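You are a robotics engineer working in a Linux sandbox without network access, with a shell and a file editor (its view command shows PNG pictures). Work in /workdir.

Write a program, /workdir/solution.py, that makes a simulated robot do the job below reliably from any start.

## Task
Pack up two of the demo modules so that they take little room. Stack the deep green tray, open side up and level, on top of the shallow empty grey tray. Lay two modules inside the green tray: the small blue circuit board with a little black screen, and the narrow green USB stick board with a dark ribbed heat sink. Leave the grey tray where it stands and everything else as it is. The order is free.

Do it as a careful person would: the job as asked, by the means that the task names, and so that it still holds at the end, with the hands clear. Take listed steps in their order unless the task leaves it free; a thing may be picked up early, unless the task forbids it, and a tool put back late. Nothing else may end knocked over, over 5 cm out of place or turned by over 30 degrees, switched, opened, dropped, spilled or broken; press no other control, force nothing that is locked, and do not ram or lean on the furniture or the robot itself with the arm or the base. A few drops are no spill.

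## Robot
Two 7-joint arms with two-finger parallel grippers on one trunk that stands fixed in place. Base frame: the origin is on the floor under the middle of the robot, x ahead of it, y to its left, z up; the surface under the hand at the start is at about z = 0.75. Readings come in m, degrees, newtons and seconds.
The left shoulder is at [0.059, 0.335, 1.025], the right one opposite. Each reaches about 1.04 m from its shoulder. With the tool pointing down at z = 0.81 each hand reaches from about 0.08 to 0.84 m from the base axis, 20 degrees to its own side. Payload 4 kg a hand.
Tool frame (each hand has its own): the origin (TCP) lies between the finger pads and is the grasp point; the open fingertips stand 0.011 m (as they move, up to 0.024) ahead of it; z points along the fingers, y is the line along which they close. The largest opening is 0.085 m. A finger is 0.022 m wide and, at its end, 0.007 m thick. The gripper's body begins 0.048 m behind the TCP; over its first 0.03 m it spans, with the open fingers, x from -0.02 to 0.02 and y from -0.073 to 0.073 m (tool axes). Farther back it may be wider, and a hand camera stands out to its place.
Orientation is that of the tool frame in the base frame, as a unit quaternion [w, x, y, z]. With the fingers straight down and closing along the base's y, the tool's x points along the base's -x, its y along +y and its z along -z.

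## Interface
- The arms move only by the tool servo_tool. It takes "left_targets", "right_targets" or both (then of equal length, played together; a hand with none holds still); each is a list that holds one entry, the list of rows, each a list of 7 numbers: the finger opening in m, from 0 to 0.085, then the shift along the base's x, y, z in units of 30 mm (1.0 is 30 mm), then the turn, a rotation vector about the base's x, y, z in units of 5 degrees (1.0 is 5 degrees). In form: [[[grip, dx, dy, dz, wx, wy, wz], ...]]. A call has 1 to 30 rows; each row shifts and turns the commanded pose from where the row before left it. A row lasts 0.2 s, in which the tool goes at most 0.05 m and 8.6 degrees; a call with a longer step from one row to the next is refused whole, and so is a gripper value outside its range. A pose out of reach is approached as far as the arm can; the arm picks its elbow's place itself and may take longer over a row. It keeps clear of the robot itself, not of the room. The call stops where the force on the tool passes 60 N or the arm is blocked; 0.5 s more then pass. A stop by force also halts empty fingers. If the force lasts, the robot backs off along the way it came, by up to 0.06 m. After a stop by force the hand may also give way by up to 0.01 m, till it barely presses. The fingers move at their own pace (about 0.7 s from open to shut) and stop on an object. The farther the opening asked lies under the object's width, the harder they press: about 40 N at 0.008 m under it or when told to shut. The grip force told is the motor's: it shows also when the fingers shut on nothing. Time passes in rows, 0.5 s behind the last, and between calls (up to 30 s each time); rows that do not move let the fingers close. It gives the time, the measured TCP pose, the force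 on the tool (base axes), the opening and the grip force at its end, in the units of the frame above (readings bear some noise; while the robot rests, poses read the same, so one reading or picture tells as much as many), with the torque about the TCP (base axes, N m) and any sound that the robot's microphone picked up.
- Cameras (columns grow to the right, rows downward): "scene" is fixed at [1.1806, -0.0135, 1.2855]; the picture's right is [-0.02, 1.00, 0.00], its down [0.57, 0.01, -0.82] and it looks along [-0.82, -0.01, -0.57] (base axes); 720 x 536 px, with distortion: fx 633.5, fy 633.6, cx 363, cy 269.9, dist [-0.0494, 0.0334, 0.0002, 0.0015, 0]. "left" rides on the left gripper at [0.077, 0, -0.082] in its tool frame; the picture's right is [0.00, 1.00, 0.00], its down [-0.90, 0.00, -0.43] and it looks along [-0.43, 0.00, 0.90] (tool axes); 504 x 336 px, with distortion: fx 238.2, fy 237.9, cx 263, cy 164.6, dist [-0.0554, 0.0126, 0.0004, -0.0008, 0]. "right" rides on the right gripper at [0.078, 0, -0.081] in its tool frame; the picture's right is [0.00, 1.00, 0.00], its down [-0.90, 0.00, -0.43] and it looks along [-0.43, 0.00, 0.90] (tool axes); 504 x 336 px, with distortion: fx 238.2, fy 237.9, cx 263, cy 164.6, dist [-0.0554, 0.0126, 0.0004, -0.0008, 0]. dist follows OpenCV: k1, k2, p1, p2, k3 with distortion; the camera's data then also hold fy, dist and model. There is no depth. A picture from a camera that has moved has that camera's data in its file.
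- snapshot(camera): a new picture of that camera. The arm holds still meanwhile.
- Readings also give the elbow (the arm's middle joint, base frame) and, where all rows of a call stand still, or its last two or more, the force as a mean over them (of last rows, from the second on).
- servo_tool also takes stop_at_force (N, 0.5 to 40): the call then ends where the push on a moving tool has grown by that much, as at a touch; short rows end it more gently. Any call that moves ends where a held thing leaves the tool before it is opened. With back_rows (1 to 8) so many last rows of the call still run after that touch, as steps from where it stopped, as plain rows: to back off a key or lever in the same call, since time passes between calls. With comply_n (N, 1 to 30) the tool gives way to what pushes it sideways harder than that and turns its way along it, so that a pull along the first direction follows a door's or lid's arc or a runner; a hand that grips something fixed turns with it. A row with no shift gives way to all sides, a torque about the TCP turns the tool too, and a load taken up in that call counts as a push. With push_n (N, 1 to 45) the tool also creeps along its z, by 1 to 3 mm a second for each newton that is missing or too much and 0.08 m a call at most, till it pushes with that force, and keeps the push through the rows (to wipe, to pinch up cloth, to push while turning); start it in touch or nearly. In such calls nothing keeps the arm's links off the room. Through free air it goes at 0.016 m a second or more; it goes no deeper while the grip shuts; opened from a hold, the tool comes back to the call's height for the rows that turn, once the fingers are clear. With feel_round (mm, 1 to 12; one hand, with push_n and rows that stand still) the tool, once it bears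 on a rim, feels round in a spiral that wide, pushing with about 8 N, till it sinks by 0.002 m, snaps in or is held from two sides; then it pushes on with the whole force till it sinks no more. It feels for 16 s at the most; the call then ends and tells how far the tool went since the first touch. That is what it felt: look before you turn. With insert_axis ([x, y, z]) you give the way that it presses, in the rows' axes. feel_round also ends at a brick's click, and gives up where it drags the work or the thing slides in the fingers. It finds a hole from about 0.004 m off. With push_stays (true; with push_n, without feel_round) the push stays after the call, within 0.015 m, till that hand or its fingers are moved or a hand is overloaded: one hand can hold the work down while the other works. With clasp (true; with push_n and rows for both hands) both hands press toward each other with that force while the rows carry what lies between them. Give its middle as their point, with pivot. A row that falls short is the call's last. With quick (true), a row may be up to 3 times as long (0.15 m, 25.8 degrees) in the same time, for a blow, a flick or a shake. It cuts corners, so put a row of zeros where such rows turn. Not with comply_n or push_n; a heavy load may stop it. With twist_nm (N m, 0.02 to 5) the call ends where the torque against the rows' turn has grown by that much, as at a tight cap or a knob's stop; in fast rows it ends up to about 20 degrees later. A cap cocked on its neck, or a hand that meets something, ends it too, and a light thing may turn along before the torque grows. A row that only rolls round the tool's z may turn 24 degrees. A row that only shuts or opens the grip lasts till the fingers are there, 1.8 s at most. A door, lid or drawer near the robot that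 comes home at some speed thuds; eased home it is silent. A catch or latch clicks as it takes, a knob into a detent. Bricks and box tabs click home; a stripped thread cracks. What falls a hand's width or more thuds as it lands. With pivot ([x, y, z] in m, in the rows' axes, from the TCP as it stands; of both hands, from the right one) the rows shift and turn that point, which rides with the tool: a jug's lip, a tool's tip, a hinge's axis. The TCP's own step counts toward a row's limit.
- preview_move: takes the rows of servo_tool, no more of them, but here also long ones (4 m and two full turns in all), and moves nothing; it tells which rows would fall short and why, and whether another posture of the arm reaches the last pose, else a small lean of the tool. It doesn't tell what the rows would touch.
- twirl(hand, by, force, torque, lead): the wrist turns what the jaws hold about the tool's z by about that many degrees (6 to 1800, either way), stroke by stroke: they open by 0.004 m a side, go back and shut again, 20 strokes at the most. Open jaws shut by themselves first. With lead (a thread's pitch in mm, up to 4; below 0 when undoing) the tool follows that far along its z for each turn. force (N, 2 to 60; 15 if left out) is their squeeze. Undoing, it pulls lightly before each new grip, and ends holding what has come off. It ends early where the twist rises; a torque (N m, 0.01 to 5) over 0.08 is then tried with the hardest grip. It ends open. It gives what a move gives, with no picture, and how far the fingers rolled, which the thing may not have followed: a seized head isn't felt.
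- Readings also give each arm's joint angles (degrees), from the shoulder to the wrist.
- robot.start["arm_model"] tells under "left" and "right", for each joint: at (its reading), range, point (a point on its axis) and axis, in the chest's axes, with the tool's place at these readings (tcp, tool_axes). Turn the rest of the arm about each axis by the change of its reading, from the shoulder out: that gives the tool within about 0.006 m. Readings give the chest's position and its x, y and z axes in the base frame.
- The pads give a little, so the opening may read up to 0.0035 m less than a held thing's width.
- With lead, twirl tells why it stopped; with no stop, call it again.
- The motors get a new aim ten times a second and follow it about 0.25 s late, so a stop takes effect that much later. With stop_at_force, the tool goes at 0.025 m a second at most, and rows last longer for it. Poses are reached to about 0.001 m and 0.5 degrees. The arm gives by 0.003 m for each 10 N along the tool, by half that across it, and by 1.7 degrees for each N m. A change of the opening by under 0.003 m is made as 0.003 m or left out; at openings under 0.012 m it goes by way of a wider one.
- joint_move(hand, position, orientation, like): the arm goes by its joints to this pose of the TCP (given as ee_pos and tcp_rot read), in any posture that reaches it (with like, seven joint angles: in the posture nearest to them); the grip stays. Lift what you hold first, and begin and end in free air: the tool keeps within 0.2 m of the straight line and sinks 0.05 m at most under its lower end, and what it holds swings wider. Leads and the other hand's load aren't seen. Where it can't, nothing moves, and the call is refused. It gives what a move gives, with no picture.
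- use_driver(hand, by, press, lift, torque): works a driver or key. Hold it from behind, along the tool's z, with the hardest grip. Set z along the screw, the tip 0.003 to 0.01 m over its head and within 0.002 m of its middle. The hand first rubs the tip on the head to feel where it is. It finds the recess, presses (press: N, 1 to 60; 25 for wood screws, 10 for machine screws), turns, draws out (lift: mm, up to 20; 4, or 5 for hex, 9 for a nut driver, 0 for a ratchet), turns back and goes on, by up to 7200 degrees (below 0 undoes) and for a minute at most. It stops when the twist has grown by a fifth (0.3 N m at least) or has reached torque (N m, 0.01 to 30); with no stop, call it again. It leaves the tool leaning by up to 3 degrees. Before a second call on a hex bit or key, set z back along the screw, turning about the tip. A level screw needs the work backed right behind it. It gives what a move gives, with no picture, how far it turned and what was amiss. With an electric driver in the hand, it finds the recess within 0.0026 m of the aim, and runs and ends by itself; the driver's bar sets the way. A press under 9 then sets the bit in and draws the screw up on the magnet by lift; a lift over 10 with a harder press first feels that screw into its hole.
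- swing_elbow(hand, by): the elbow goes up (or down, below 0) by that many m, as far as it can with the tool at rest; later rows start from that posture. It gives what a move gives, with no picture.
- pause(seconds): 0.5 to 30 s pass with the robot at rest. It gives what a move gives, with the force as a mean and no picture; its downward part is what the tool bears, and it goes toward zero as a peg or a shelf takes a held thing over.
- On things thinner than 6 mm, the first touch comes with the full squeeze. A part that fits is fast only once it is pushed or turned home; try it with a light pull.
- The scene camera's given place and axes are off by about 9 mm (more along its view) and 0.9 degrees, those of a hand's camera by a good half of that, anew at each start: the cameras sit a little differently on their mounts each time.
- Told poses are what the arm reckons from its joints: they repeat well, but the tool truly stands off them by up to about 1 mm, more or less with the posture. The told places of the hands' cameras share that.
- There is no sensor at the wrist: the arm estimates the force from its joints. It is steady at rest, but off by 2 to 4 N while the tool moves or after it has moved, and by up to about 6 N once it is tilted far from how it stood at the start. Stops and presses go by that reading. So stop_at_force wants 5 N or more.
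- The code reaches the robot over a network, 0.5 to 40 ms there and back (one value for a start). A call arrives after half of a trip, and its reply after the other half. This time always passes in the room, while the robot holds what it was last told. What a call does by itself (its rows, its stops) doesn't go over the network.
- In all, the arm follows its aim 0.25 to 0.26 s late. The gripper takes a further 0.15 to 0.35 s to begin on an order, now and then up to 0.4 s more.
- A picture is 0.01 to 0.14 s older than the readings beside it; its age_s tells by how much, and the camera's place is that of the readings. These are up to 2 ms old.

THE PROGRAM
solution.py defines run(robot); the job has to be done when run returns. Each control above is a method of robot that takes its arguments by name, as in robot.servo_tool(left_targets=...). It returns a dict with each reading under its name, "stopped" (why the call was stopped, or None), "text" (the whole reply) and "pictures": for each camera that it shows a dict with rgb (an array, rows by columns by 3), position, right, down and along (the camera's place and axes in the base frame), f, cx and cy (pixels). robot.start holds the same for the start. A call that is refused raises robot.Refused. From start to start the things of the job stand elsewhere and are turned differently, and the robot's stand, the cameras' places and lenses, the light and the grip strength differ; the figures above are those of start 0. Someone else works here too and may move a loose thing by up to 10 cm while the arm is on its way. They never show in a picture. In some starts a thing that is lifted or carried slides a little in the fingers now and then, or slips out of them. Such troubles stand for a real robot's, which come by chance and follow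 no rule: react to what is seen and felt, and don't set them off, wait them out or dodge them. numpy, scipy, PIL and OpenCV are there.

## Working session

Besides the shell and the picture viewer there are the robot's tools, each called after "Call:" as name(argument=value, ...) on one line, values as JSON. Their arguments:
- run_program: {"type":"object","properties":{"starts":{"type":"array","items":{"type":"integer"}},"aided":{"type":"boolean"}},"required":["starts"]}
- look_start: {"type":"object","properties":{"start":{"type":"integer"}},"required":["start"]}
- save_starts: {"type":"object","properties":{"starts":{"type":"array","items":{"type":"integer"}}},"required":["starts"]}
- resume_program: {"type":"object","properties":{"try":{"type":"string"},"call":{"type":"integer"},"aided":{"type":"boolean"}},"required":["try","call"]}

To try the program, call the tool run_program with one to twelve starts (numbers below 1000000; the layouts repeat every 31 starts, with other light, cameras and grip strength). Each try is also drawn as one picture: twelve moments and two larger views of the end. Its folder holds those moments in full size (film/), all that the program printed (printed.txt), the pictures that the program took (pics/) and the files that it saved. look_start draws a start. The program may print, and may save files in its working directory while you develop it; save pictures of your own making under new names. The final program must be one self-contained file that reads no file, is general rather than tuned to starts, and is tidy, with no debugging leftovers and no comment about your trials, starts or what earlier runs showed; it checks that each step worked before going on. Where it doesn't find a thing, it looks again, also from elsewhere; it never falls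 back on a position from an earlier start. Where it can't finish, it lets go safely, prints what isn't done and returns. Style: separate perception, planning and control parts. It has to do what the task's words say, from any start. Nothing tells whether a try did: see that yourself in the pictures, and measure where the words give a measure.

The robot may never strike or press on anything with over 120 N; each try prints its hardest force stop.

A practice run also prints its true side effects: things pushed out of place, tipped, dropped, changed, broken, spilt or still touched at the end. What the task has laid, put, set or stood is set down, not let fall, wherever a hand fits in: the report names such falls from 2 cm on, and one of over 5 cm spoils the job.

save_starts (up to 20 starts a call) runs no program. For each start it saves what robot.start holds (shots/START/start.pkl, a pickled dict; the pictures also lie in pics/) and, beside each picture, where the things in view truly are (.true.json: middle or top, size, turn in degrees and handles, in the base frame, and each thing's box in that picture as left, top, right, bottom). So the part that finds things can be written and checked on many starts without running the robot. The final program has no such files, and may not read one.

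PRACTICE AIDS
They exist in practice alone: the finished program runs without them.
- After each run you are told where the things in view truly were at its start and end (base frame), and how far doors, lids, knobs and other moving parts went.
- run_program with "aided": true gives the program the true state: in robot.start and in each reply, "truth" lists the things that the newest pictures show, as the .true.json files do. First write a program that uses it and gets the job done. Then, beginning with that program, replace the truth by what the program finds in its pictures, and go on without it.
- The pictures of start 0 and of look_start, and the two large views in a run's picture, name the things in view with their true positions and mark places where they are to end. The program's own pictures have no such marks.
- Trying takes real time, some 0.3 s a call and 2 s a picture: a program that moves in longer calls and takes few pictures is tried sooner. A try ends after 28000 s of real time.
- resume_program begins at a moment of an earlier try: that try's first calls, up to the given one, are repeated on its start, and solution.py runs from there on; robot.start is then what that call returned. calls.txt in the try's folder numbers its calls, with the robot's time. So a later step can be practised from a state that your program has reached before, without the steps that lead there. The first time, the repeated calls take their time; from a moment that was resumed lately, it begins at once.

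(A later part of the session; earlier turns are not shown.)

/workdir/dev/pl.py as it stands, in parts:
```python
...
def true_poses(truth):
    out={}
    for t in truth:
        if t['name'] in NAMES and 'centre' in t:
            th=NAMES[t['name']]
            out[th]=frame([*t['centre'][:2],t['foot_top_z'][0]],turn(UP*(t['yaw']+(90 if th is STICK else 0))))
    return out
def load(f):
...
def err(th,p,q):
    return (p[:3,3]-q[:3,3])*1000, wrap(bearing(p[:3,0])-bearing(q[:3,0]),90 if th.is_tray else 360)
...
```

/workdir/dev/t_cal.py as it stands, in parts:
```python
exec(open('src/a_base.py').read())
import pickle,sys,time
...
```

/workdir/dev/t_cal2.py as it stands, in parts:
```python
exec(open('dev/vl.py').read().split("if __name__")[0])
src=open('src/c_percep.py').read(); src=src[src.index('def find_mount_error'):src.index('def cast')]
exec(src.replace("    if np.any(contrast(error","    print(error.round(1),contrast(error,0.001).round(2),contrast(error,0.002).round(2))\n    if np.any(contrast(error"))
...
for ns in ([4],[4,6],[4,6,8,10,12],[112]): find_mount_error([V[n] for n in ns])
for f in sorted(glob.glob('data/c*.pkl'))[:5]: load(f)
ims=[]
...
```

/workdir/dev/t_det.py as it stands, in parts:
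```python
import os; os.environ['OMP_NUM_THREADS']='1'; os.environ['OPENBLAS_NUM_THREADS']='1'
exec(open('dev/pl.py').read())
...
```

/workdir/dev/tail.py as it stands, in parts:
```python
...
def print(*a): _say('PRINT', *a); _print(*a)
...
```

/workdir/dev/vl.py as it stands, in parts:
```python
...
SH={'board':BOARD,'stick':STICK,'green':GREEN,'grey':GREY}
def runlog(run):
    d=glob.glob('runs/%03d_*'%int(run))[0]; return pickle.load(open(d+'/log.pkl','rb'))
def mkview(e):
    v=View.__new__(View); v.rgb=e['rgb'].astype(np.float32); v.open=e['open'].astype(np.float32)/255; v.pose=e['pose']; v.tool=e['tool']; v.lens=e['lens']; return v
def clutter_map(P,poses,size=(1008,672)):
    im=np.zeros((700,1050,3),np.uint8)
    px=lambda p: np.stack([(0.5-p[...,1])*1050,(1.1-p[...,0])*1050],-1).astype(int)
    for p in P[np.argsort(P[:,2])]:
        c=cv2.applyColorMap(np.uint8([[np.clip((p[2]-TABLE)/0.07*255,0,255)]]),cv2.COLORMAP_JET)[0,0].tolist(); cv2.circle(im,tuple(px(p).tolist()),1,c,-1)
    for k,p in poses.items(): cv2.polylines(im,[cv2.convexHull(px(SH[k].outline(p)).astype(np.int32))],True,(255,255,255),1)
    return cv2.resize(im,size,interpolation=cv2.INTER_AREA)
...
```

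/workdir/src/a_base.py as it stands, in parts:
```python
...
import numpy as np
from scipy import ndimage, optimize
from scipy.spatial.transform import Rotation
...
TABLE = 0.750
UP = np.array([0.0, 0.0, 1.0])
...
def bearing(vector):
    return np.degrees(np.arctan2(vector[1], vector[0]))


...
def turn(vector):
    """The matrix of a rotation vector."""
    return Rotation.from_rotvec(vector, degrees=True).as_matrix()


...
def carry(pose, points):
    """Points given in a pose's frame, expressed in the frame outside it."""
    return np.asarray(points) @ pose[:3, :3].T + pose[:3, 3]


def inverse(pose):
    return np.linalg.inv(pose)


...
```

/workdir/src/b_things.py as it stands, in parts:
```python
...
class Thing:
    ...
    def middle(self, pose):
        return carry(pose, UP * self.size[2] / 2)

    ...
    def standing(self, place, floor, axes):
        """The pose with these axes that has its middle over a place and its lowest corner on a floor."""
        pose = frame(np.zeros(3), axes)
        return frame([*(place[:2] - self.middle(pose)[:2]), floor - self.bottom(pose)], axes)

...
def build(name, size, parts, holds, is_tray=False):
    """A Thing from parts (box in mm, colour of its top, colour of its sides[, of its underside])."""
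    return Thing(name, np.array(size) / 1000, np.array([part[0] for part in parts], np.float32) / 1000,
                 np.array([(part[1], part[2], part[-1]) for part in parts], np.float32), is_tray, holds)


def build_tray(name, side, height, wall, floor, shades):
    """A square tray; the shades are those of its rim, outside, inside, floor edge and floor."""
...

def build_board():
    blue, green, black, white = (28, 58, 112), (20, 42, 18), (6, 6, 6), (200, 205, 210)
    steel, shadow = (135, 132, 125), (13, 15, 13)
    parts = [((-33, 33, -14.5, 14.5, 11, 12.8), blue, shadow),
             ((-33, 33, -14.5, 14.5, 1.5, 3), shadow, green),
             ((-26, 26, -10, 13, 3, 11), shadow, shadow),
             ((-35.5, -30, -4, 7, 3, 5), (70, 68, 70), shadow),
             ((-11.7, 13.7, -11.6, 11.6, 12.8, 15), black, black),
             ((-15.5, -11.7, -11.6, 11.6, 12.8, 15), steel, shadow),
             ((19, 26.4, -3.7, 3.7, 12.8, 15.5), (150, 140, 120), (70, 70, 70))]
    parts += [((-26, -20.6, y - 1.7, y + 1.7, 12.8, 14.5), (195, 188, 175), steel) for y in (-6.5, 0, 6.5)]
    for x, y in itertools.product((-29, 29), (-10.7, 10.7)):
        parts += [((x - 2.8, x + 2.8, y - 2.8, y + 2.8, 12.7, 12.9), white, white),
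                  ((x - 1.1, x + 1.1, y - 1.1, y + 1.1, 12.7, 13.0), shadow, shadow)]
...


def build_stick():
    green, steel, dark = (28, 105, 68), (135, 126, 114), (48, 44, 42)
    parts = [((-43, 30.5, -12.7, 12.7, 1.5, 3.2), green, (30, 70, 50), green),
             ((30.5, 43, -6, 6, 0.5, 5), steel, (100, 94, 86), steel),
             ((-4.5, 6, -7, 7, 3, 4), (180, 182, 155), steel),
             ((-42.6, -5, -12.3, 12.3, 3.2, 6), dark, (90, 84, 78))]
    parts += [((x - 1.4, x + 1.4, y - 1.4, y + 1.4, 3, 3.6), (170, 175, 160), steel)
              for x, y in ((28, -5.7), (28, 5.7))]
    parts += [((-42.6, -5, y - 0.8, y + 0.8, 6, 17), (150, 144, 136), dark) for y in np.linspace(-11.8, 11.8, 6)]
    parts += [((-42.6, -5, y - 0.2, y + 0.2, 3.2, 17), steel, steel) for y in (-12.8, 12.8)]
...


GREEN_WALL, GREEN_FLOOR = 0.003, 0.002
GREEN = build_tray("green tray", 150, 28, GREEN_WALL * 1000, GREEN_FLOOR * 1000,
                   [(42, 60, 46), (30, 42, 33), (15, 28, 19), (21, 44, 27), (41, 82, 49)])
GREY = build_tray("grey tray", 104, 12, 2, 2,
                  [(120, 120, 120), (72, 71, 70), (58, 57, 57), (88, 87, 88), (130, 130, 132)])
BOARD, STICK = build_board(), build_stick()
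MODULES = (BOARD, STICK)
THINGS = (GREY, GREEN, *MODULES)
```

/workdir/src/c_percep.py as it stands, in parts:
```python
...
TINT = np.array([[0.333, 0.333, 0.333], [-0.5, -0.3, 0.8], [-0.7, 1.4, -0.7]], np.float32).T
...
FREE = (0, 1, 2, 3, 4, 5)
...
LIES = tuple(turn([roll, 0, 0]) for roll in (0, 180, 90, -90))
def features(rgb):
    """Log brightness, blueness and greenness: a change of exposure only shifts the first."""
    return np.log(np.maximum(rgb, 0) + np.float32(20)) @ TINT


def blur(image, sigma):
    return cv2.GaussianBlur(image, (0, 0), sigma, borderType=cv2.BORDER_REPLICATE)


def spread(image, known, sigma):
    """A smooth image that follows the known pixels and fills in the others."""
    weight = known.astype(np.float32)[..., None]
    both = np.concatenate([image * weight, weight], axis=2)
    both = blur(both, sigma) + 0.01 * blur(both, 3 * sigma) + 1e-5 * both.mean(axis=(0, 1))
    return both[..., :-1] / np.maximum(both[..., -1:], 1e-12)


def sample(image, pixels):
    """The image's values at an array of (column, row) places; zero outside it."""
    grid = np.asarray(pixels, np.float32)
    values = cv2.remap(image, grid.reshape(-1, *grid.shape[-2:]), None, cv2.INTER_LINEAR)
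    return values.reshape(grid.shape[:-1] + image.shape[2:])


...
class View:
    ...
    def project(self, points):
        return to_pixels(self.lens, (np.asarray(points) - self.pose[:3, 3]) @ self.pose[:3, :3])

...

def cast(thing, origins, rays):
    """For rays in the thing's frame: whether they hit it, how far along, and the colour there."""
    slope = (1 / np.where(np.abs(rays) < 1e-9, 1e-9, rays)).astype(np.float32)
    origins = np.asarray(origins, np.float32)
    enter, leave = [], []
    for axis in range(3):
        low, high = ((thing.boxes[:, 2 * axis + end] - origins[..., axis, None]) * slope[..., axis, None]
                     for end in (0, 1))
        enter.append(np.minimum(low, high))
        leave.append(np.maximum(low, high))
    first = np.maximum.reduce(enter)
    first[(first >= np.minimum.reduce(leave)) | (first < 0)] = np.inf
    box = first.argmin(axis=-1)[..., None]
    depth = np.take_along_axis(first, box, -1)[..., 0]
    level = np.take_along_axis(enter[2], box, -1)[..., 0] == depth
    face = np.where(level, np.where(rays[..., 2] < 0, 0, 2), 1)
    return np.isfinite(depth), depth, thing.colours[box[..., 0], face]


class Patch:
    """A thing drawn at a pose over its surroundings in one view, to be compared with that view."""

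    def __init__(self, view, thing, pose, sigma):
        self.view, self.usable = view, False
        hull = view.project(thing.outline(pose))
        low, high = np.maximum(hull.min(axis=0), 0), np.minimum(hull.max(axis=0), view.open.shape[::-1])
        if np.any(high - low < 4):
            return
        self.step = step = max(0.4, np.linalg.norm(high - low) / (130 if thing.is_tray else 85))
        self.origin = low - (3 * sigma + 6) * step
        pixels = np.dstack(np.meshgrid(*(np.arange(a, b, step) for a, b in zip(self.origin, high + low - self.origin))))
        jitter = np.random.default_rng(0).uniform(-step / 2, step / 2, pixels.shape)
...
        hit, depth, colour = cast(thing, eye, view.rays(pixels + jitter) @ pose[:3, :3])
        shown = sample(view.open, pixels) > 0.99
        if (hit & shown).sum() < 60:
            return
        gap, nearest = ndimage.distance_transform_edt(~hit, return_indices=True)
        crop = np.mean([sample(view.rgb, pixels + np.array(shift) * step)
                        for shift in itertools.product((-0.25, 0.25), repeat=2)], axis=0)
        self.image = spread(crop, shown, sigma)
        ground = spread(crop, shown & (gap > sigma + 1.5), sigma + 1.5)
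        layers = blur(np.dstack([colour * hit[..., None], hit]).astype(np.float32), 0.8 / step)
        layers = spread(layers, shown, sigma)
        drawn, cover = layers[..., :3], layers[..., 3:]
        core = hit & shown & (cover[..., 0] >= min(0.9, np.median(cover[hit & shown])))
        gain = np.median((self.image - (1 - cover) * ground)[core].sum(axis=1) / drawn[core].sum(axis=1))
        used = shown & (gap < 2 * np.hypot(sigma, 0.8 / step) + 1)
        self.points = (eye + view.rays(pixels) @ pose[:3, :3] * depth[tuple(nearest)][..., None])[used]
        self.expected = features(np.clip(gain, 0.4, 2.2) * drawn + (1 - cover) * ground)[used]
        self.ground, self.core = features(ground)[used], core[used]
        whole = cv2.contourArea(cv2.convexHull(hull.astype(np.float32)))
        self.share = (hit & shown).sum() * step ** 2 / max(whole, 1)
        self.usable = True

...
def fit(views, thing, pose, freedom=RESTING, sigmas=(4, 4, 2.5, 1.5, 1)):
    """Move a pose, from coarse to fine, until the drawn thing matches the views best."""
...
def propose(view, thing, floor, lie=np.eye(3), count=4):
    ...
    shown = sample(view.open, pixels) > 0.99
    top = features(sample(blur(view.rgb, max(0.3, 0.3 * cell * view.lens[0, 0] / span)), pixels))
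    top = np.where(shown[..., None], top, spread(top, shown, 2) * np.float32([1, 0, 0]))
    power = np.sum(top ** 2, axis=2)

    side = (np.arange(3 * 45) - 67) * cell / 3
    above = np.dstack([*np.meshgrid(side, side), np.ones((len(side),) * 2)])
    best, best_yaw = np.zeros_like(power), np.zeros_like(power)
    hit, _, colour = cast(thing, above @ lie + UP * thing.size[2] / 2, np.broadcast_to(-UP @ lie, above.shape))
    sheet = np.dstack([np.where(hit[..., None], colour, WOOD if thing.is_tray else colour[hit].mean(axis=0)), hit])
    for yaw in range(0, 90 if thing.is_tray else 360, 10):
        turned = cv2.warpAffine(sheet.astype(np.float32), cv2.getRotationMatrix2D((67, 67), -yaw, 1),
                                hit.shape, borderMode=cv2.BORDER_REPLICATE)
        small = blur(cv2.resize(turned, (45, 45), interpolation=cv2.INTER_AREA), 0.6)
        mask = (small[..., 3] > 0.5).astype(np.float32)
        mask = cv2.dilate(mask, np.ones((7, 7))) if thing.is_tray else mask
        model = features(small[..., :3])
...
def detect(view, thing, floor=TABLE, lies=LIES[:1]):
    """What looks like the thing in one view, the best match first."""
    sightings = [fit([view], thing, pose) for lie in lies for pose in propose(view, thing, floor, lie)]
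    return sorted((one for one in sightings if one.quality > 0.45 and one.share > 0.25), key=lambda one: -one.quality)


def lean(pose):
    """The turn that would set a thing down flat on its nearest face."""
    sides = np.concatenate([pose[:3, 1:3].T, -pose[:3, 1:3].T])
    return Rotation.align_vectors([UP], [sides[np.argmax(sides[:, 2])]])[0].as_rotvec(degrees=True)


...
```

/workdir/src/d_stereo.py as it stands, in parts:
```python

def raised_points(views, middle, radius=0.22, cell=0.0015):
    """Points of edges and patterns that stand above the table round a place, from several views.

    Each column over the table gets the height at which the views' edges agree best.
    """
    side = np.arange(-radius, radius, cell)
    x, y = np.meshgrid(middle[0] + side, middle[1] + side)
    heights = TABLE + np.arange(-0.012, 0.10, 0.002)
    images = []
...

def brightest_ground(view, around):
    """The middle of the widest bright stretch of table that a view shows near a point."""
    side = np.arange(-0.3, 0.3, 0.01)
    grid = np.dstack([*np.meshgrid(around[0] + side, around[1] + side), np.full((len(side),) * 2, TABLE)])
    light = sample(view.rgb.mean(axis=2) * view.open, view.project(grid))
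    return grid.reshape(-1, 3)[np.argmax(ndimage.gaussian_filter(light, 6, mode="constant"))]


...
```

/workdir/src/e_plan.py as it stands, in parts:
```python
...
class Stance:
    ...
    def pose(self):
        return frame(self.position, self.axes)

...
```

View /workdir/dev/m1.png

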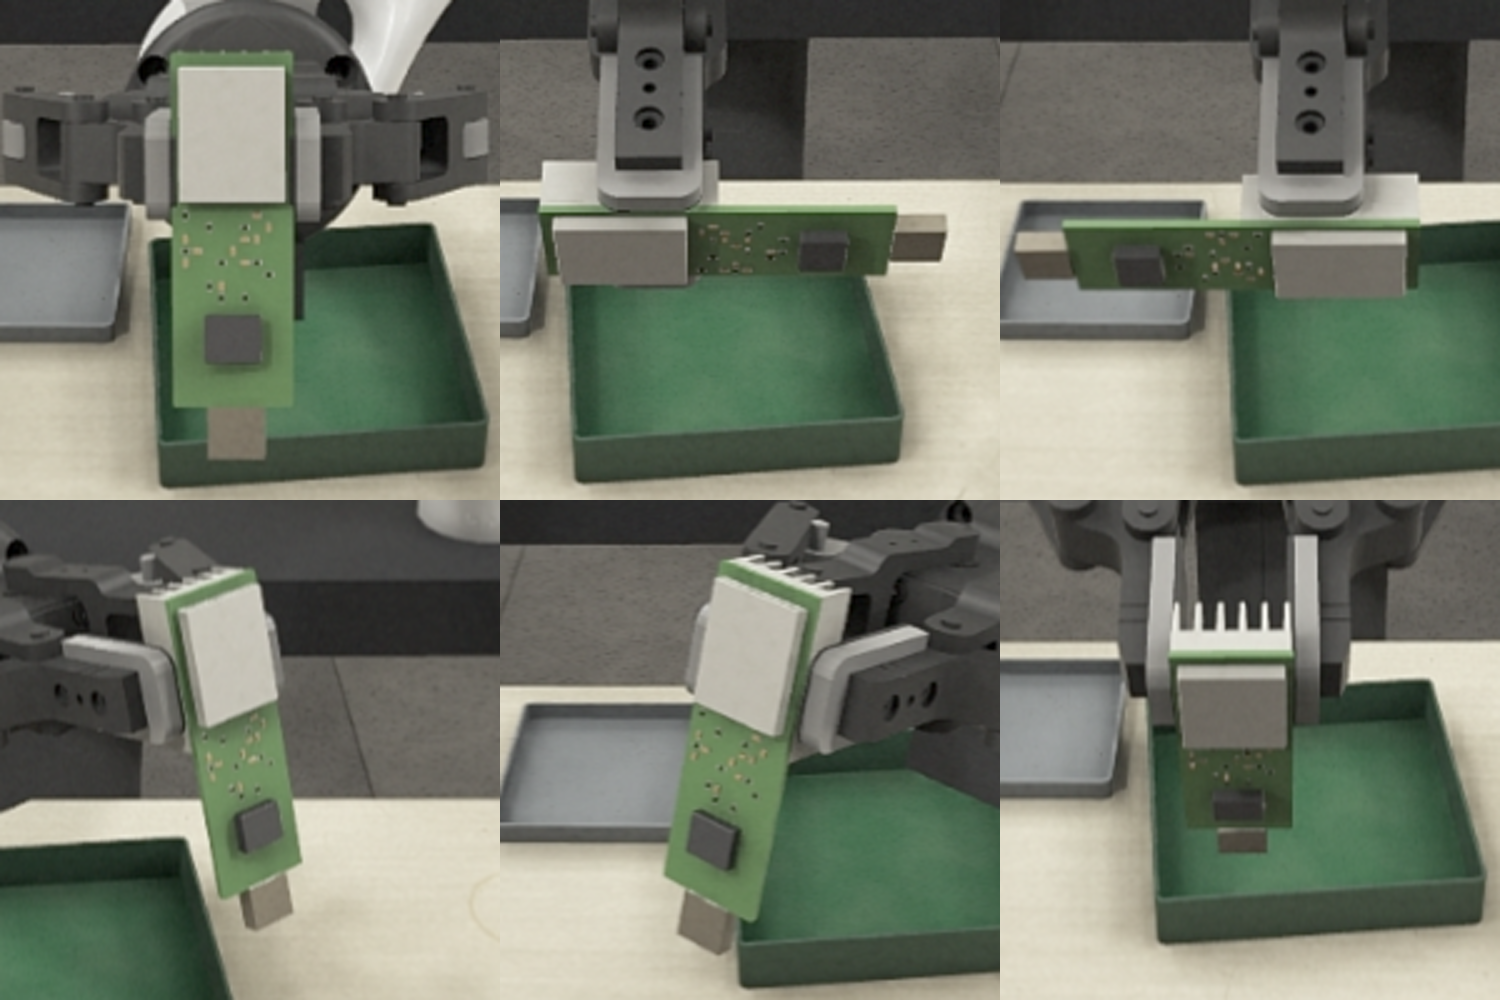

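```bash
cd /workdir && python3 - <<'E'
s=open('src/b_things.py').read()
old=s[s.index("def build_board"):]
s=s.replace(old,'''def build_board():
    blue, olive, pale, black = (28, 58, 112), (108, 126, 54), (110, 130, 122), (6, 6, 6)
    white, steel, shadow = (200, 205, 210), (135, 132, 125), (22, 24, 22)
    parts = [((-33, 33, -14.5, 14.5, 11.3, 12.8), blue, pale, shadow),
             ((-33, 33, -14.5, 14.5, 1.5, 3), shadow, (70, 95, 40), olive),
             ((-26, 26, -10, 13, 3, 11.3), shadow, shadow),
             ((-35.5, -30, -4, 7, 3.5, 5), (70, 68, 70), (70, 68, 70)),
             ((-11.7, 13.7, -11.6, 11.6, 12.8, 15), black, black),
             ((-15.5, -11.7, -11.6, 11.6, 12.8, 15), steel, shadow),
             ((19, 26.4, -3.7, 3.7, 12.8, 15.5), (150, 140, 120), steel)]
    parts += [((-26, -20.6, y - 1.7, y + 1.7, 12.8, 14.5), (195, 188, 175), white) for y in (-6.5, 0, 6.5)]
    for x, y in itertools.product((-29, 29), (-10.7, 10.7)):
        parts += [((x - 2.8, x + 2.8, y - 2.8, y + 2.8, 12.7, 12.9), white, white),
                  ((x - 1.1, x + 1.1, y - 1.1, y + 1.1, 12.7, 13.0), shadow, shadow),
                  ((x - 2, x + 2, y - 2, y + 2, 0, 11.3), steel, (90, 88, 80), (40, 40, 38))]
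    return build("blue board", (66, 29, 16), parts, (0.0, -0.009, 0.009, -0.018, 0.018))


def build_stick():
    green, light_green, chip = (32, 105, 70), (78, 126, 58), (58, 56, 54)
    metal, plug, groove = (190, 186, 178), (140, 128, 112), (58, 54, 50)
    parts = [((-43, 30.5, -12.7, 12.7, 3, 4.6), green, light_green),
             ((30.5, 43, -6, 6, 3.5, 6.5), plug, plug),
             ((-40, -12, -11, 11, 0, 3), metal, metal),
             ((12, 22, -5.5, 5.5, 0.5, 3), chip, chip),
             ((-4.5, 6, -7, 7, 4, 5.2), (180, 182, 155), metal),
             ((-42.6, -5, -12.3, 12.3, 4.6, 9), groove, metal)]
    parts += [((26.6, 29.4, y - 1.4, y + 1.4, 4, 5), (170, 175, 160), metal) for y in (-5.7, 5.7)]
    parts += [((-42.6, -5, y - 0.8, y + 0.8, 9, 17), (145, 140, 132), (130, 124, 116))
              for y in np.linspace(-11.8, 11.8, 6)]
    parts += [((-42.6, -5, y - 0.1, y + 0.1, 4.6, 17), plug, metal) for y in (-12.7, 12.7)]
    return build("USB stick board", (86, 26, 17), parts, (-0.019, -0.012, -0.028))


GREEN_WALL, GREEN_FLOOR = 0.003, 0.002
GREEN = build_tray("green tray", 150, 28, GREEN_WALL * 1000, GREEN_FLOOR * 1000,
                   [(42, 60, 46), (66, 92, 73), (33, 62, 42), (21, 44, 27), (41, 82, 49)])
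GREY = build_tray("grey tray", 104, 12, 2, 2,
                  [(120, 120, 120), (158, 156, 154), (128, 125, 125), (88, 87, 88), (130, 130, 132)])
BOARD, STICK = build_board(), build_stick()
MODULES = (BOARD, STICK)
THINGS = (GREY, GREEN, *MODULES)
''')
s=s.replace('''    """A Thing from parts (box in mm, colour of its top, colour of its sides[, of its underside])."""''','''    """A Thing from parts: a box in mm and the colours, in full light, of its top, sides[ and underside]."""''')
open('src/b_things.py','w').write(s)

s=open('src/c_percep.py').read()
old=s[s.index("def cast("):s.index("class Patch")]
s=s.replace(old,'''def cast(thing, pose, origins, rays):
    """For rays toward a thing at a pose: whether they hit it, how far along, and the colour there."""
    origins, rays = carry(inverse(pose), origins).astype(np.float32), rays @ pose[:3, :3]
    slope = (1 / np.where(np.abs(rays) < 1e-9, 1e-9, rays)).astype(np.float32)
    enter, leave = [], []
    for axis in range(3):
        low, high = ((thing.boxes[:, 2 * axis + end] - origins[..., axis, None]) * slope[..., axis, None]
                     for end in (0, 1))
        enter.append(np.minimum(low, high))
        leave.append(np.maximum(low, high))
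    first = np.maximum.reduce(enter)
    first[(first >= np.minimum.reduce(leave)) | (first < 0)] = np.inf
    box = first.argmin(axis=-1)[..., None]
    depth = np.take_along_axis(first, box, -1)[..., 0]
    axis = np.argmax([np.take_along_axis(one, box, -1)[..., 0] for one in enter], axis=0)
    outward = -np.sign(np.take_along_axis(rays, axis[..., None], -1)[..., 0])
    light = 0.45 + 0.55 * np.maximum(outward * pose[2, axis], 0)
    face = np.where(axis == 2, np.where(outward > 0, 0, 2), 1)
    return np.isfinite(depth), depth, thing.colours[box[..., 0], face] * light[..., None]


''')
s=s.replace('''        eye = carry(inverse(pose), view.pose[:3, 3])
        hit, depth, colour = cast(thing, eye, view.rays(pixels + jitter) @ pose[:3, :3])
''','''        eye = view.pose[:3, 3]
        hit, depth, colour = cast(thing, pose, eye, view.rays(pixels + jitter))
''')
s=s.replace("self.points = (eye + view.rays(pixels) @ pose[:3, :3] * depth[tuple(nearest)][..., None])[used]","self.points = carry(inverse(pose), eye + view.rays(pixels) * depth[tuple(nearest)][..., None])[used]")
s=s.replace("cast(thing, above @ lie + UP * thing.size[2] / 2, np.broadcast_to(-UP @ lie, above.shape))","cast(thing, thing.standing(np.zeros(2), 0, lie), above, np.broadcast_to(-UP, above.shape))")
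open('src/c_percep.py','w').write(s)

s=open('src/d_stereo.py').read()
old=s[s.index("def raised_points"):s.index("def brightest_ground")]
s=s.replace(old,'''def raised_points(views, middle, radius=0.22, cell=0.0016):
    """Points of edges and patterns that stand above the table round a place, from several views.

    Each ray from the middle of the cameras gets the height at which the views' edges agree best.
    """
    side = np.arange(-radius, radius, cell)
    ground = np.dstack([*np.meshgrid(middle[0] + side, middle[1] + side), np.full((len(side),) * 2, TABLE)])
    rays = np.mean([view.pose[:3, 3] for view in views], axis=0) - ground
    rays /= rays[..., 2:]
    heights = np.arange(-0.016, 0.09, 0.002)
    images = []
    for view in views:
        level, shown = features(view.rgb)[..., :1], view.open > 0.99
        images.append(np.dstack([spread(level, shown, 0.9) - spread(level, shown, 2.5),
                                 cv2.erode(view.open, np.ones((7, 7)))]))
    agreement, strength = [], []
    for height in heights:
        taken = np.array([sample(image, view.project(ground + height * rays)) for view, image in zip(views, images)])
        shown = (taken[..., 1] > 0.99).astype(np.float32)
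        count = shown.sum(axis=0)
        slopes = np.array(np.gradient(taken[..., 0], axis=(1, 2))) * shown * (count >= 4) / np.maximum(count, 1)
        energy = np.sum(slopes ** 2, axis=(0, 1)) * count
        shared = (np.sum(slopes.sum(axis=1) ** 2, axis=0) * count - energy) / np.maximum(count - 1, 1)
        agreement.append(blur(shared, 1.5) / (blur(energy, 1.5) + 0.00005))
        strength.append(shared)
    best = np.argmax(agreement, axis=0)
    rival = np.max(np.where(np.abs(heights[:, None, None] - heights[best]) > 0.011, agreement, 0), axis=0)
    agreement, strength = (np.take_along_axis(np.array(one), best[None], 0)[0] for one in (agreement, strength))
    sure = (agreement > np.maximum(0.55, rival + 0.2)) & (strength > 0.3 * ndimage.maximum_filter(strength, 5))
    points = (ground + heights[best][..., None] * rays)[sure]
    low = points[points[:, 2] < TABLE + 0.006, 2]
    points[:, 2] += TABLE + 0.001 - np.median(low) if len(low) > 100 else 0.0
    points = points[points[:, 2] > TABLE + 0.006]
    return points[spatial.KDTree(points).query_ball_point(points, 0.006, return_length=True) >= 5]


''')
open('src/d_stereo.py','w').write(s)
s=open('src/a_base.py').read()
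s=s.replace("import ndimage, optimize","import ndimage, optimize, spatial")
open('src/a_base.py','w').write(s)
E
cat > dev/t_st.py <<'E'
exec(open('dev/vl.py').read().split("if __name__")[0])
ims=[]
L=runlog(8); V={e['n']:e for e in L['views']}
for a in (14,26,114,141,229):
    es=[e for n,e in V.items() if a<=n<=a+10]; P=raised_points([mkview(e) for e in es],es[0]['pose'][:3,3]*[1,1,0]+[0.01,0,0])
    print(len(es),len(P),P[:,2].max(initial=0)); ims.append(clutter_map(P,es[-1]['poses'],(900,600))[60:520,100:700])
Lc=load('data/c59.pkl'); es=[e for e in Lc if e['tag'] in('board look','stereo')]; T=true_poses(es[0]['truth'])
ims.append(clutter_map(raised_points([e['view'] for e in es],T[BOARD][:3,3]),{'board':T[BOARD]},(900,600))[:460,100:700])
pm(ims,'dev/m2.png',3)
for n in (153,159,186,218):
    for s in detect(mkview(V[n]),STICK,TABLE,LIES)[:3]: print(n,STICK.middle(s.pose).round(3),round(bearing(s.pose[:3,0])),s.pose[2,:3].round(1),round(s.quality,2),round(s.share,2))
for r,ns,th in ((8,(114,127,129,132,135),'stick'),(10,(18,31,33),'stick'),(8,(26,39,44,47,109),'board')):
    V={e['n']:e for e in runlog(r)['views']}
    for n in ns:
        T=true_poses(V[n]['truth'])[SH[th]]; s=fit([mkview(V[n])],SH[th],T); f=fit([mkview(V[n])],SH[th],T,FREE)
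        print(r,n,th,round(s.quality,2),err(SH[th],s.pose,T)[0].round(1),round(err(SH[th],s.pose,T)[1],1),'free',round(f.quality,2),(1000*(SH[th].middle(f.pose)-SH[th].middle(T))).round(1),lean(f.pose).round())
E
python3 dev/t_st.py
```

```text
6 2773 0.787
6 2549 0.785
6 1150 0.781
6 1874 0.781
6 977 0.787
159 [ 0.612 -0.026  0.759] 6 [ 0.  0. -1.] 0.72 0.79
159 [0.681 0.275 0.763] -124 [ 0. -1.  0.] 0.69 0.61
186 [0.671 0.271 0.763] -112 [0. 1. 0.] 0.49 0.55
186 [0.671 0.272 0.763] -115 [0. 1. 0.] 0.47 0.55
218 [0.671 0.271 0.763] -113 [0. 1. 0.] 0.49 0.59
218 [ 0.572 -0.027  0.758] 177 [0. 0. 1.] 0.46 0.76
8 114 stick 0.95 [1.  2.5 0. ] -0.1 free 0.94 [ 3.2  2.9 10.8] [11.  4.  0.]
8 127 stick 0.93 [-0.2  2.8  0. ] 0.0 free 0.93 [-0.   4.   3.8] [-1.  1.  0.]
8 129 stick 0.92 [0. 3. 0.] 0.1 free 0.91 [0.5 5.1 5.4] [-4. -7.  0.]
8 132 stick 0.88 [0.2 3.9 0. ] 0.6 free 0.87 [1.5 6.4 5.8] [ -7. -13.   0.]
8 135 stick 0.89 [0.8 3.9 0. ] 1.5 free 0.9 [1.3 7.6 8.6] [ -9. -11.   0.]
10 18 stick 0.95 [2.  3.4 0. ] -0.2 free 0.94 [2.8 3.7 9.1] [ 9. -3.  0.]
10 31 stick 0.71 [2.2 1.  0. ] -0.7 free 0.71 [2.4 0.2 1.8] [2. 3. 0.]
10 33 stick 0.66 [2.1 1.  0. ] -0.8 free 0.66 [ 2.1 -0.2  1.7] [ 1. -0.  0.]
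8 26 board 0.94 [-0.4  1.3  0. ] -0.0 free 0.94 [-0.5  1.4  5.3] [ 3. -7.  0.]
8 39 board 0.91 [-1.5 -2.2  0. ] 0.5 free 0.93 [-0.8 -1.9  5.5] [4. 6. 0.]
8 44 board 0.87 [-0.4 -3.3  0. ] 0.5 free 0.91 [-0.1 -2.   7.3] [-3.  4.  0.]
8 47 board 0.88 [-0.6 -3.4  0. ] 0.6 free 0.92 [-0.5 -1.9  8.1] [-5.  5.  0.]
8 109 board 0.92 [-3.2  2.4  0. ] -0.4 free 0.94 [-0.5  2.3  7.5] [4. 6. 0.]
```

View /workdir/dev/m2.png

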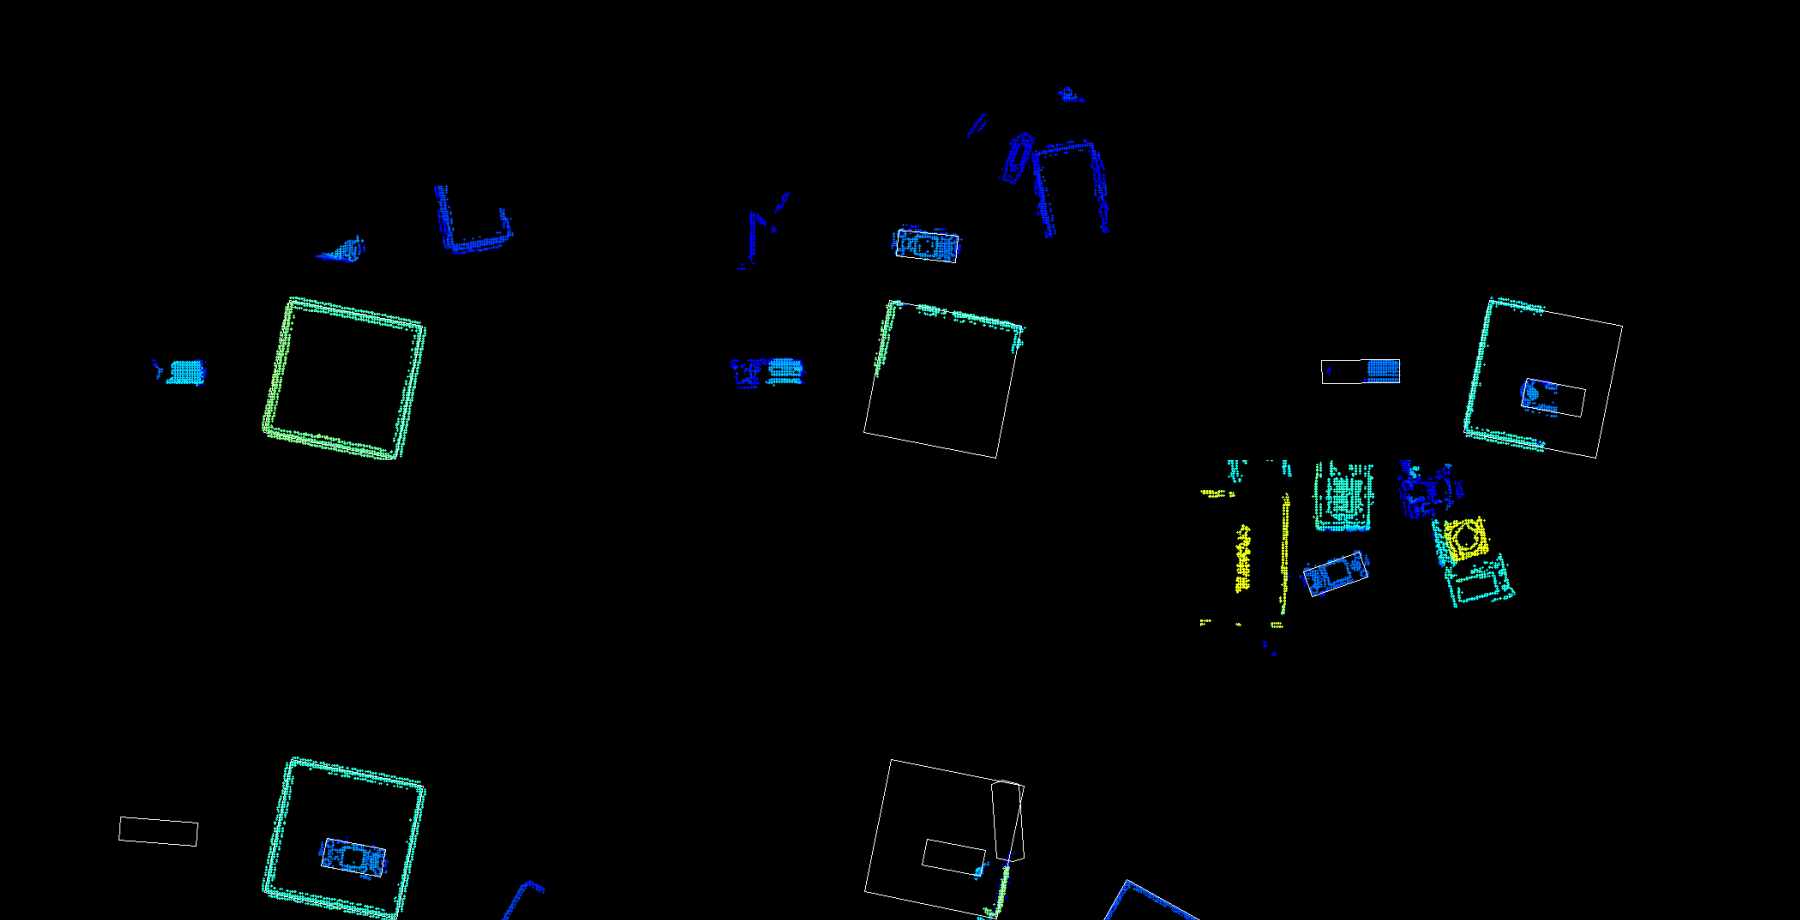

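```bash
cd /workdir && cat > dev/v_fit.py <<'E'
exec(open('dev/vl.py').read().split("if __name__")[0])
def show(v,th,pose,size=290,text=''):
    p=Patch(v,th,pose,1)
    pl=(v.project(carry(pose,p.points))-p.origin)/p.step; ij=np.round(pl).astype(int)
    im=p.image.copy(); ex=p.image.copy()
    ex[ij[:,1],ij[:,0]]=np.exp(p.expected@np.linalg.inv(TINT))-20
    def f(a):
        k=size/max(a.shape[:2]); a=cv2.resize((255*(a.clip(0,255)/255)**0.8).astype(np.uint8)[...,::-1],None,fx=k,fy=k,interpolation=cv2.INTER_CUBIC); o=np.zeros((size,size,3),np.uint8); o[:a.shape[0],:a.shape[1]]=a[:size,:size]; return o
    o=np.vstack([f(im),f(ex)]); cv2.putText(o,text,(2,14),0,0.5,(0,0,255),1); return o
E
cat > dev/t_side.py <<'E'
exec(open('dev/v_fit.py').read())
V={e['n']:mkview(e) for e in runlog(8)['views']}; ims=[]
P=STICK.standing(np.array([0.662,0.242]),TABLE,turn(UP*56)@LIES[2])
for n in (153,159,186):
    best=max((fit([V[n]],STICK,STICK.standing(np.array([0.662,0.242]),TABLE,turn(UP*y)@l)) for y in (56,236) for l in LIES[2:]),key=lambda s:s.quality)
    print(n,STICK.middle(best.pose).round(3),bearing(best.pose[:3,0]),best.pose[2,:3],best.quality); ims.append(show(V[n],STICK,best.pose,text='%.2f'%best.quality))
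for r,n,th in ((8,132,'stick'),(10,33,'stick'),(8,44,'board')):
    e={e['n']:e for e in runlog(r)['views']}[n]; s=fit([mkview(e)],SH[th],true_poses(e['truth'])[SH[th]]); ims.append(show(mkview(e),SH[th],s.pose,text='%.2f'%s.quality))
pm(ims,'dev/m1.png',6)
E
python3 dev/t_side.py
```

```text
153 [0.662 0.242 0.763] 57.28266379195028 [0.00000000e+00 1.00000000e+00 2.22044605e-16] 0.8921905739239652
159 [0.662 0.248 0.763] 57.738902346919986 [0.00000000e+00 1.00000000e+00 2.22044605e-16] 0.8721191054075201
186 [0.664 0.24  0.763] 59.1002601118544 [0.00000000e+00 1.00000000e+00 2.22044605e-16] 0.8315718523874467
```

View /workdir/dev/m1.png

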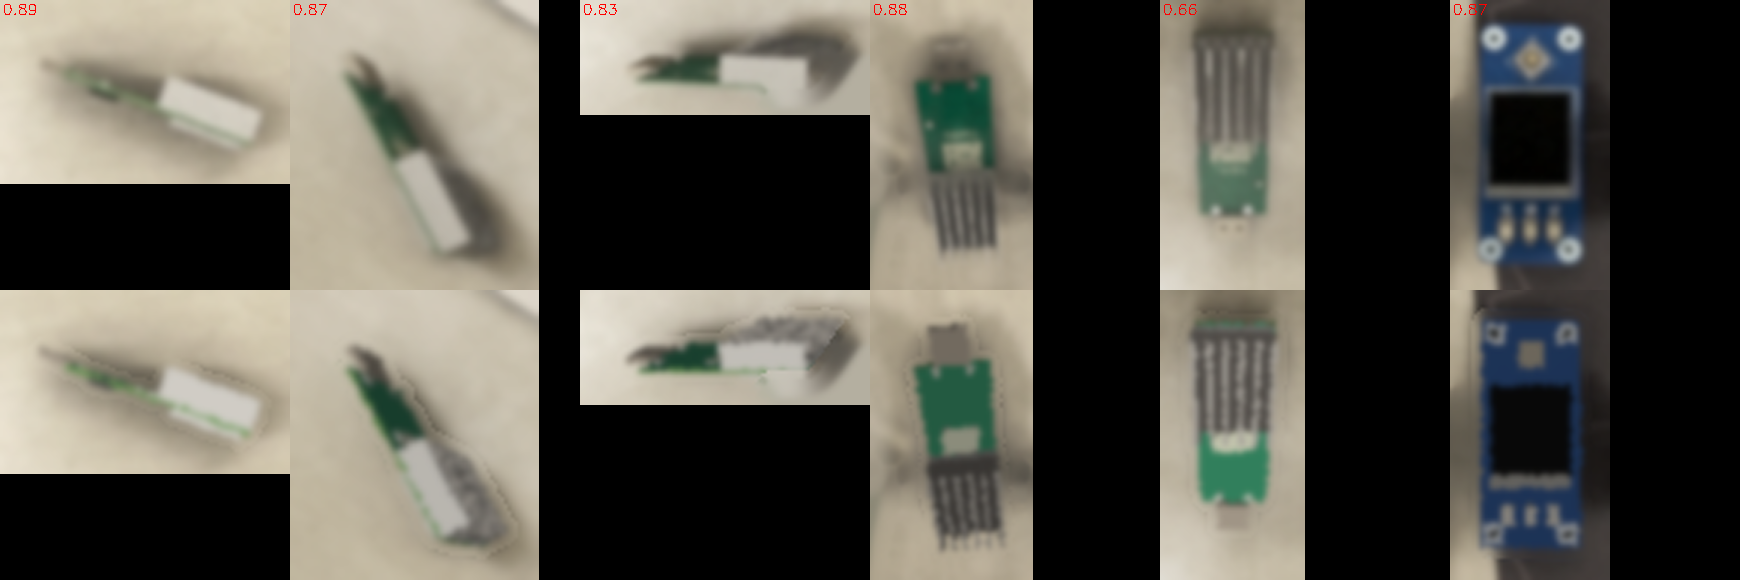

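```bash
cd /workdir && cat > dev/t_opt.py <<'E'
import os; os.environ['OMP_NUM_THREADS']='1'; os.environ['OPENBLAS_NUM_THREADS']='1'
exec(open('dev/vl.py').read().split("if __name__")[0])
cv2.setNumThreads(1)
which=sys.argv[1]; TH=SH[which]
D=[]
for f in sorted(glob.glob('data/c*.pkl')):
    for e in load(f):
        if e['cal'] and e['tag'] in(which+' near',which+' look'): D.append((e['view'],true_poses(e['truth'])[TH]))
for r,ns in {'board':((9,(34,36,39,42)),),'stick':((8,(127,129,132)),(10,(31,33)))}[which]:
    V={e['n']:e for e in runlog(r)['views']}
    D+=[(mkview(V[n]),true_poses(V[n]['truth'])[TH]) for n in ns]
def board(p):
    h,hx,hy,L,W,s0,s1,sy,st,fr,ring,jx,js,kx,kt=[p[k] for k in 'h hx hy L W s0 s1 sy st fr ring jx js kx kt'.split()]
    blue, olive, pale, black = (28, 58, 112), (108, 126, 54), (110, 130, 122), (6, 6, 6)
    white, steel, shadow = (200, 205, 210), (135, 132, 125), (22, 24, 22)
    parts = [((-L, L, -W, W, h-1.5, h), blue, pale, shadow),
             ((-L, L, -W, W, 1.5, 3), shadow, (70, 95, 40), olive),
             ((-26, 26, -10, 13, 3, h-1.5), shadow, shadow),
             ((-35.5, -30, -4, 7, 3.5, 5), (70, 68, 70), (70, 68, 70)),
             ((s0, s1, -sy, sy, h, h+st+0.1), black, black),
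             ((s0-3.5, s1+fr, -sy-fr, sy+fr, h, h+st), steel, shadow),
             ((jx-js, jx+js, -js, js, h, h+2.7), (150, 140, 120), steel)]
    parts += [((kx-2.7, kx+2.7, y - 1.7, y + 1.7, h, h+kt), (195, 188, 175), white) for y in (-6.5, 0, 6.5)]
    for x, y in itertools.product((-hx, hx), (-hy, hy)):
        parts += [((x - ring, x + ring, y - ring, y + ring, h-.1, h+.1), white, white),
                  ((x - .9, x + .9, y - .9, y + .9, h-.1, h+.2), shadow, shadow),
                  ((x - 2, x + 2, y - 2, y + 2, 0, h-1.5), steel, (90, 88, 80), (40, 40, 38))]
    return build("b", (66, 29, 16), parts, ())
def stick(p):
    x0,x1,x2,W,hb,ht,fy,fw,xs,pw,pz,c1,gr=[p[k] for k in 'x0 x1 x2 W hb ht fy fw xs pw pz c1 gr'.split()]
    green, light_green, chip = (32, 105, 70), (78, 126, 58), (58, 56, 54)
    metal, plug, groove = (190, 186, 178), (140, 128, 112), np.array((58, 54, 50))*gr/5
    parts = [((x0, x1, -W, W, pz-1.6, pz), green, light_green),
             ((x1, x2, -pw, pw, pz-1, pz+2), plug, plug),
             ((-40, -12, -11, 11, 0, pz-1.6), metal, metal),
             ((12, 22, -5.5, 5.5, 0.5, pz-1.6), chip, chip),
             ((xs, c1, -7, 7, pz-.5, pz+.6), (180, 182, 155), metal),
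             ((x0+.2, xs, -fy-.5, fy+.5, pz, hb), groove, metal)]
    parts += [((x1-3.9, x1-1.1, y - 1.4, y + 1.4, pz-.5, pz+.4), (170, 175, 160), metal) for y in (-5.7, 5.7)]
    parts += [((x0+.2, xs, y - fw, y + fw, hb, ht), (145, 140, 132), (130, 124, 116)) for y in np.linspace(-fy, fy, 6)]
    parts += [((x0+.2, xs, y - 0.1, y + 0.1, pz, ht), plug, metal) for y in (-fy-fw-.1, fy+fw+.1)]
    return build("s", (86, 26, 17), parts, ())
P={'board':dict(h=12.8,hx=29,hy=10.7,L=33,W=14.5,s0=-11.7,s1=13,sy=11,st=2,fr=0.8,ring=2.8,jx=22.7,js=3.7,kx=-23.3,kt=1.7),
   'stick':dict(x0=-43,x1=30.5,x2=43,W=12.7,hb=9,ht=17,fy=11.8,fw=0.8,xs=-5,pw=6,pz=4.6,c1=6,gr=5)}[which]
mk=globals()[which]
th=mk(P); poses=[fit([v],th,T).pose for v,T in D]
def score(p):
    th=mk(p); return np.mean([fit([v],th,q,sigmas=(1,)).quality for (v,T),q in zip(D,poses)])
def report():
    th=mk(P); F=[fit([v],th,T,FREE) for v,T in D]; R=[fit([v],th,T) for v,T in D]
    E=np.array([[*(1000*(th.middle(f.pose)-th.middle(T))),*(lean(f.pose)@T[:3,:3])[:2],*(1000*(r.pose[:3,3]-T[:3,3])@T[:3,:3])[:2]] for f,r,(v,T) in zip(F,R,D)]); print('mean',E.mean(0).round(1),'sd',E.std(0).round(1),flush=True)
report(); best=score(P); print(len(D),best)
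for step in (0.8,0.5,0.3):
    for k in P:
        for sg in (1,-1):
            moved=False
            while True:
                Q=dict(P); Q[k]=round(P[k]+sg*step*(0.3 if k in('fw','fr','ring') else 1),2); s=score(Q)
                if s>best+2e-4: P,best,moved=Q,s,True
                else: break
            if moved: break
print(P,best); report()
E
(python3 dev/t_opt.py board > /tmp/ob.txt &  python3 dev/t_opt.py stick > /tmp/os.txt; wait); cat /tmp/ob.txt /tmp/os.txt
```

```text
mean [ 1.   2.4  7.9  6.5 -8.1  0.3  0.6] sd [1.5 3.9 8.9 6.7 9.1 1.1 0.9]
24 0.9353016493493248
{'h': 14.1, 'hx': 28.5, 'hy': 10.7, 'L': 32.2, 'W': 14.2, 's0': -11.7, 's1': 14.3, 'sy': 11.3, 'st': 1.2, 'fr': 0.8, 'ring': 3.04, 'jx': 22.7, 'js': 4.5, 'kx': -22.8, 'kt': 1.7} 0.9548628590767643
mean [ 0.7  2.3  6.2  6.6 -5.8  0.1  0.6] sd [1.4 3.4 7.7 8.  8.5 1.1 0.8]
mean [ 2.8  1.8  9.2  3.8 -7.1  1.3 -0.6] sd [4.2 2.9 4.8 4.6 7.3 1.7 1.2]
25 0.9208669779618021
{'x0': -43, 'x1': 29.7, 'x2': 43, 'W': 12.7, 'hb': 9, 'ht': 18.8, 'fy': 11.2, 'fw': 0.8, 'xs': -5.8, 'pw': 6, 'pz': 5.4, 'c1': 7.6, 'gr': 7.1} 0.9357270700915282
mean [ 2.4  1.6  6.4  0.7 -3.6  1.3 -0.8] sd [3.8 2.9 3.7 3.9 4.6 1.8 1.3]
```

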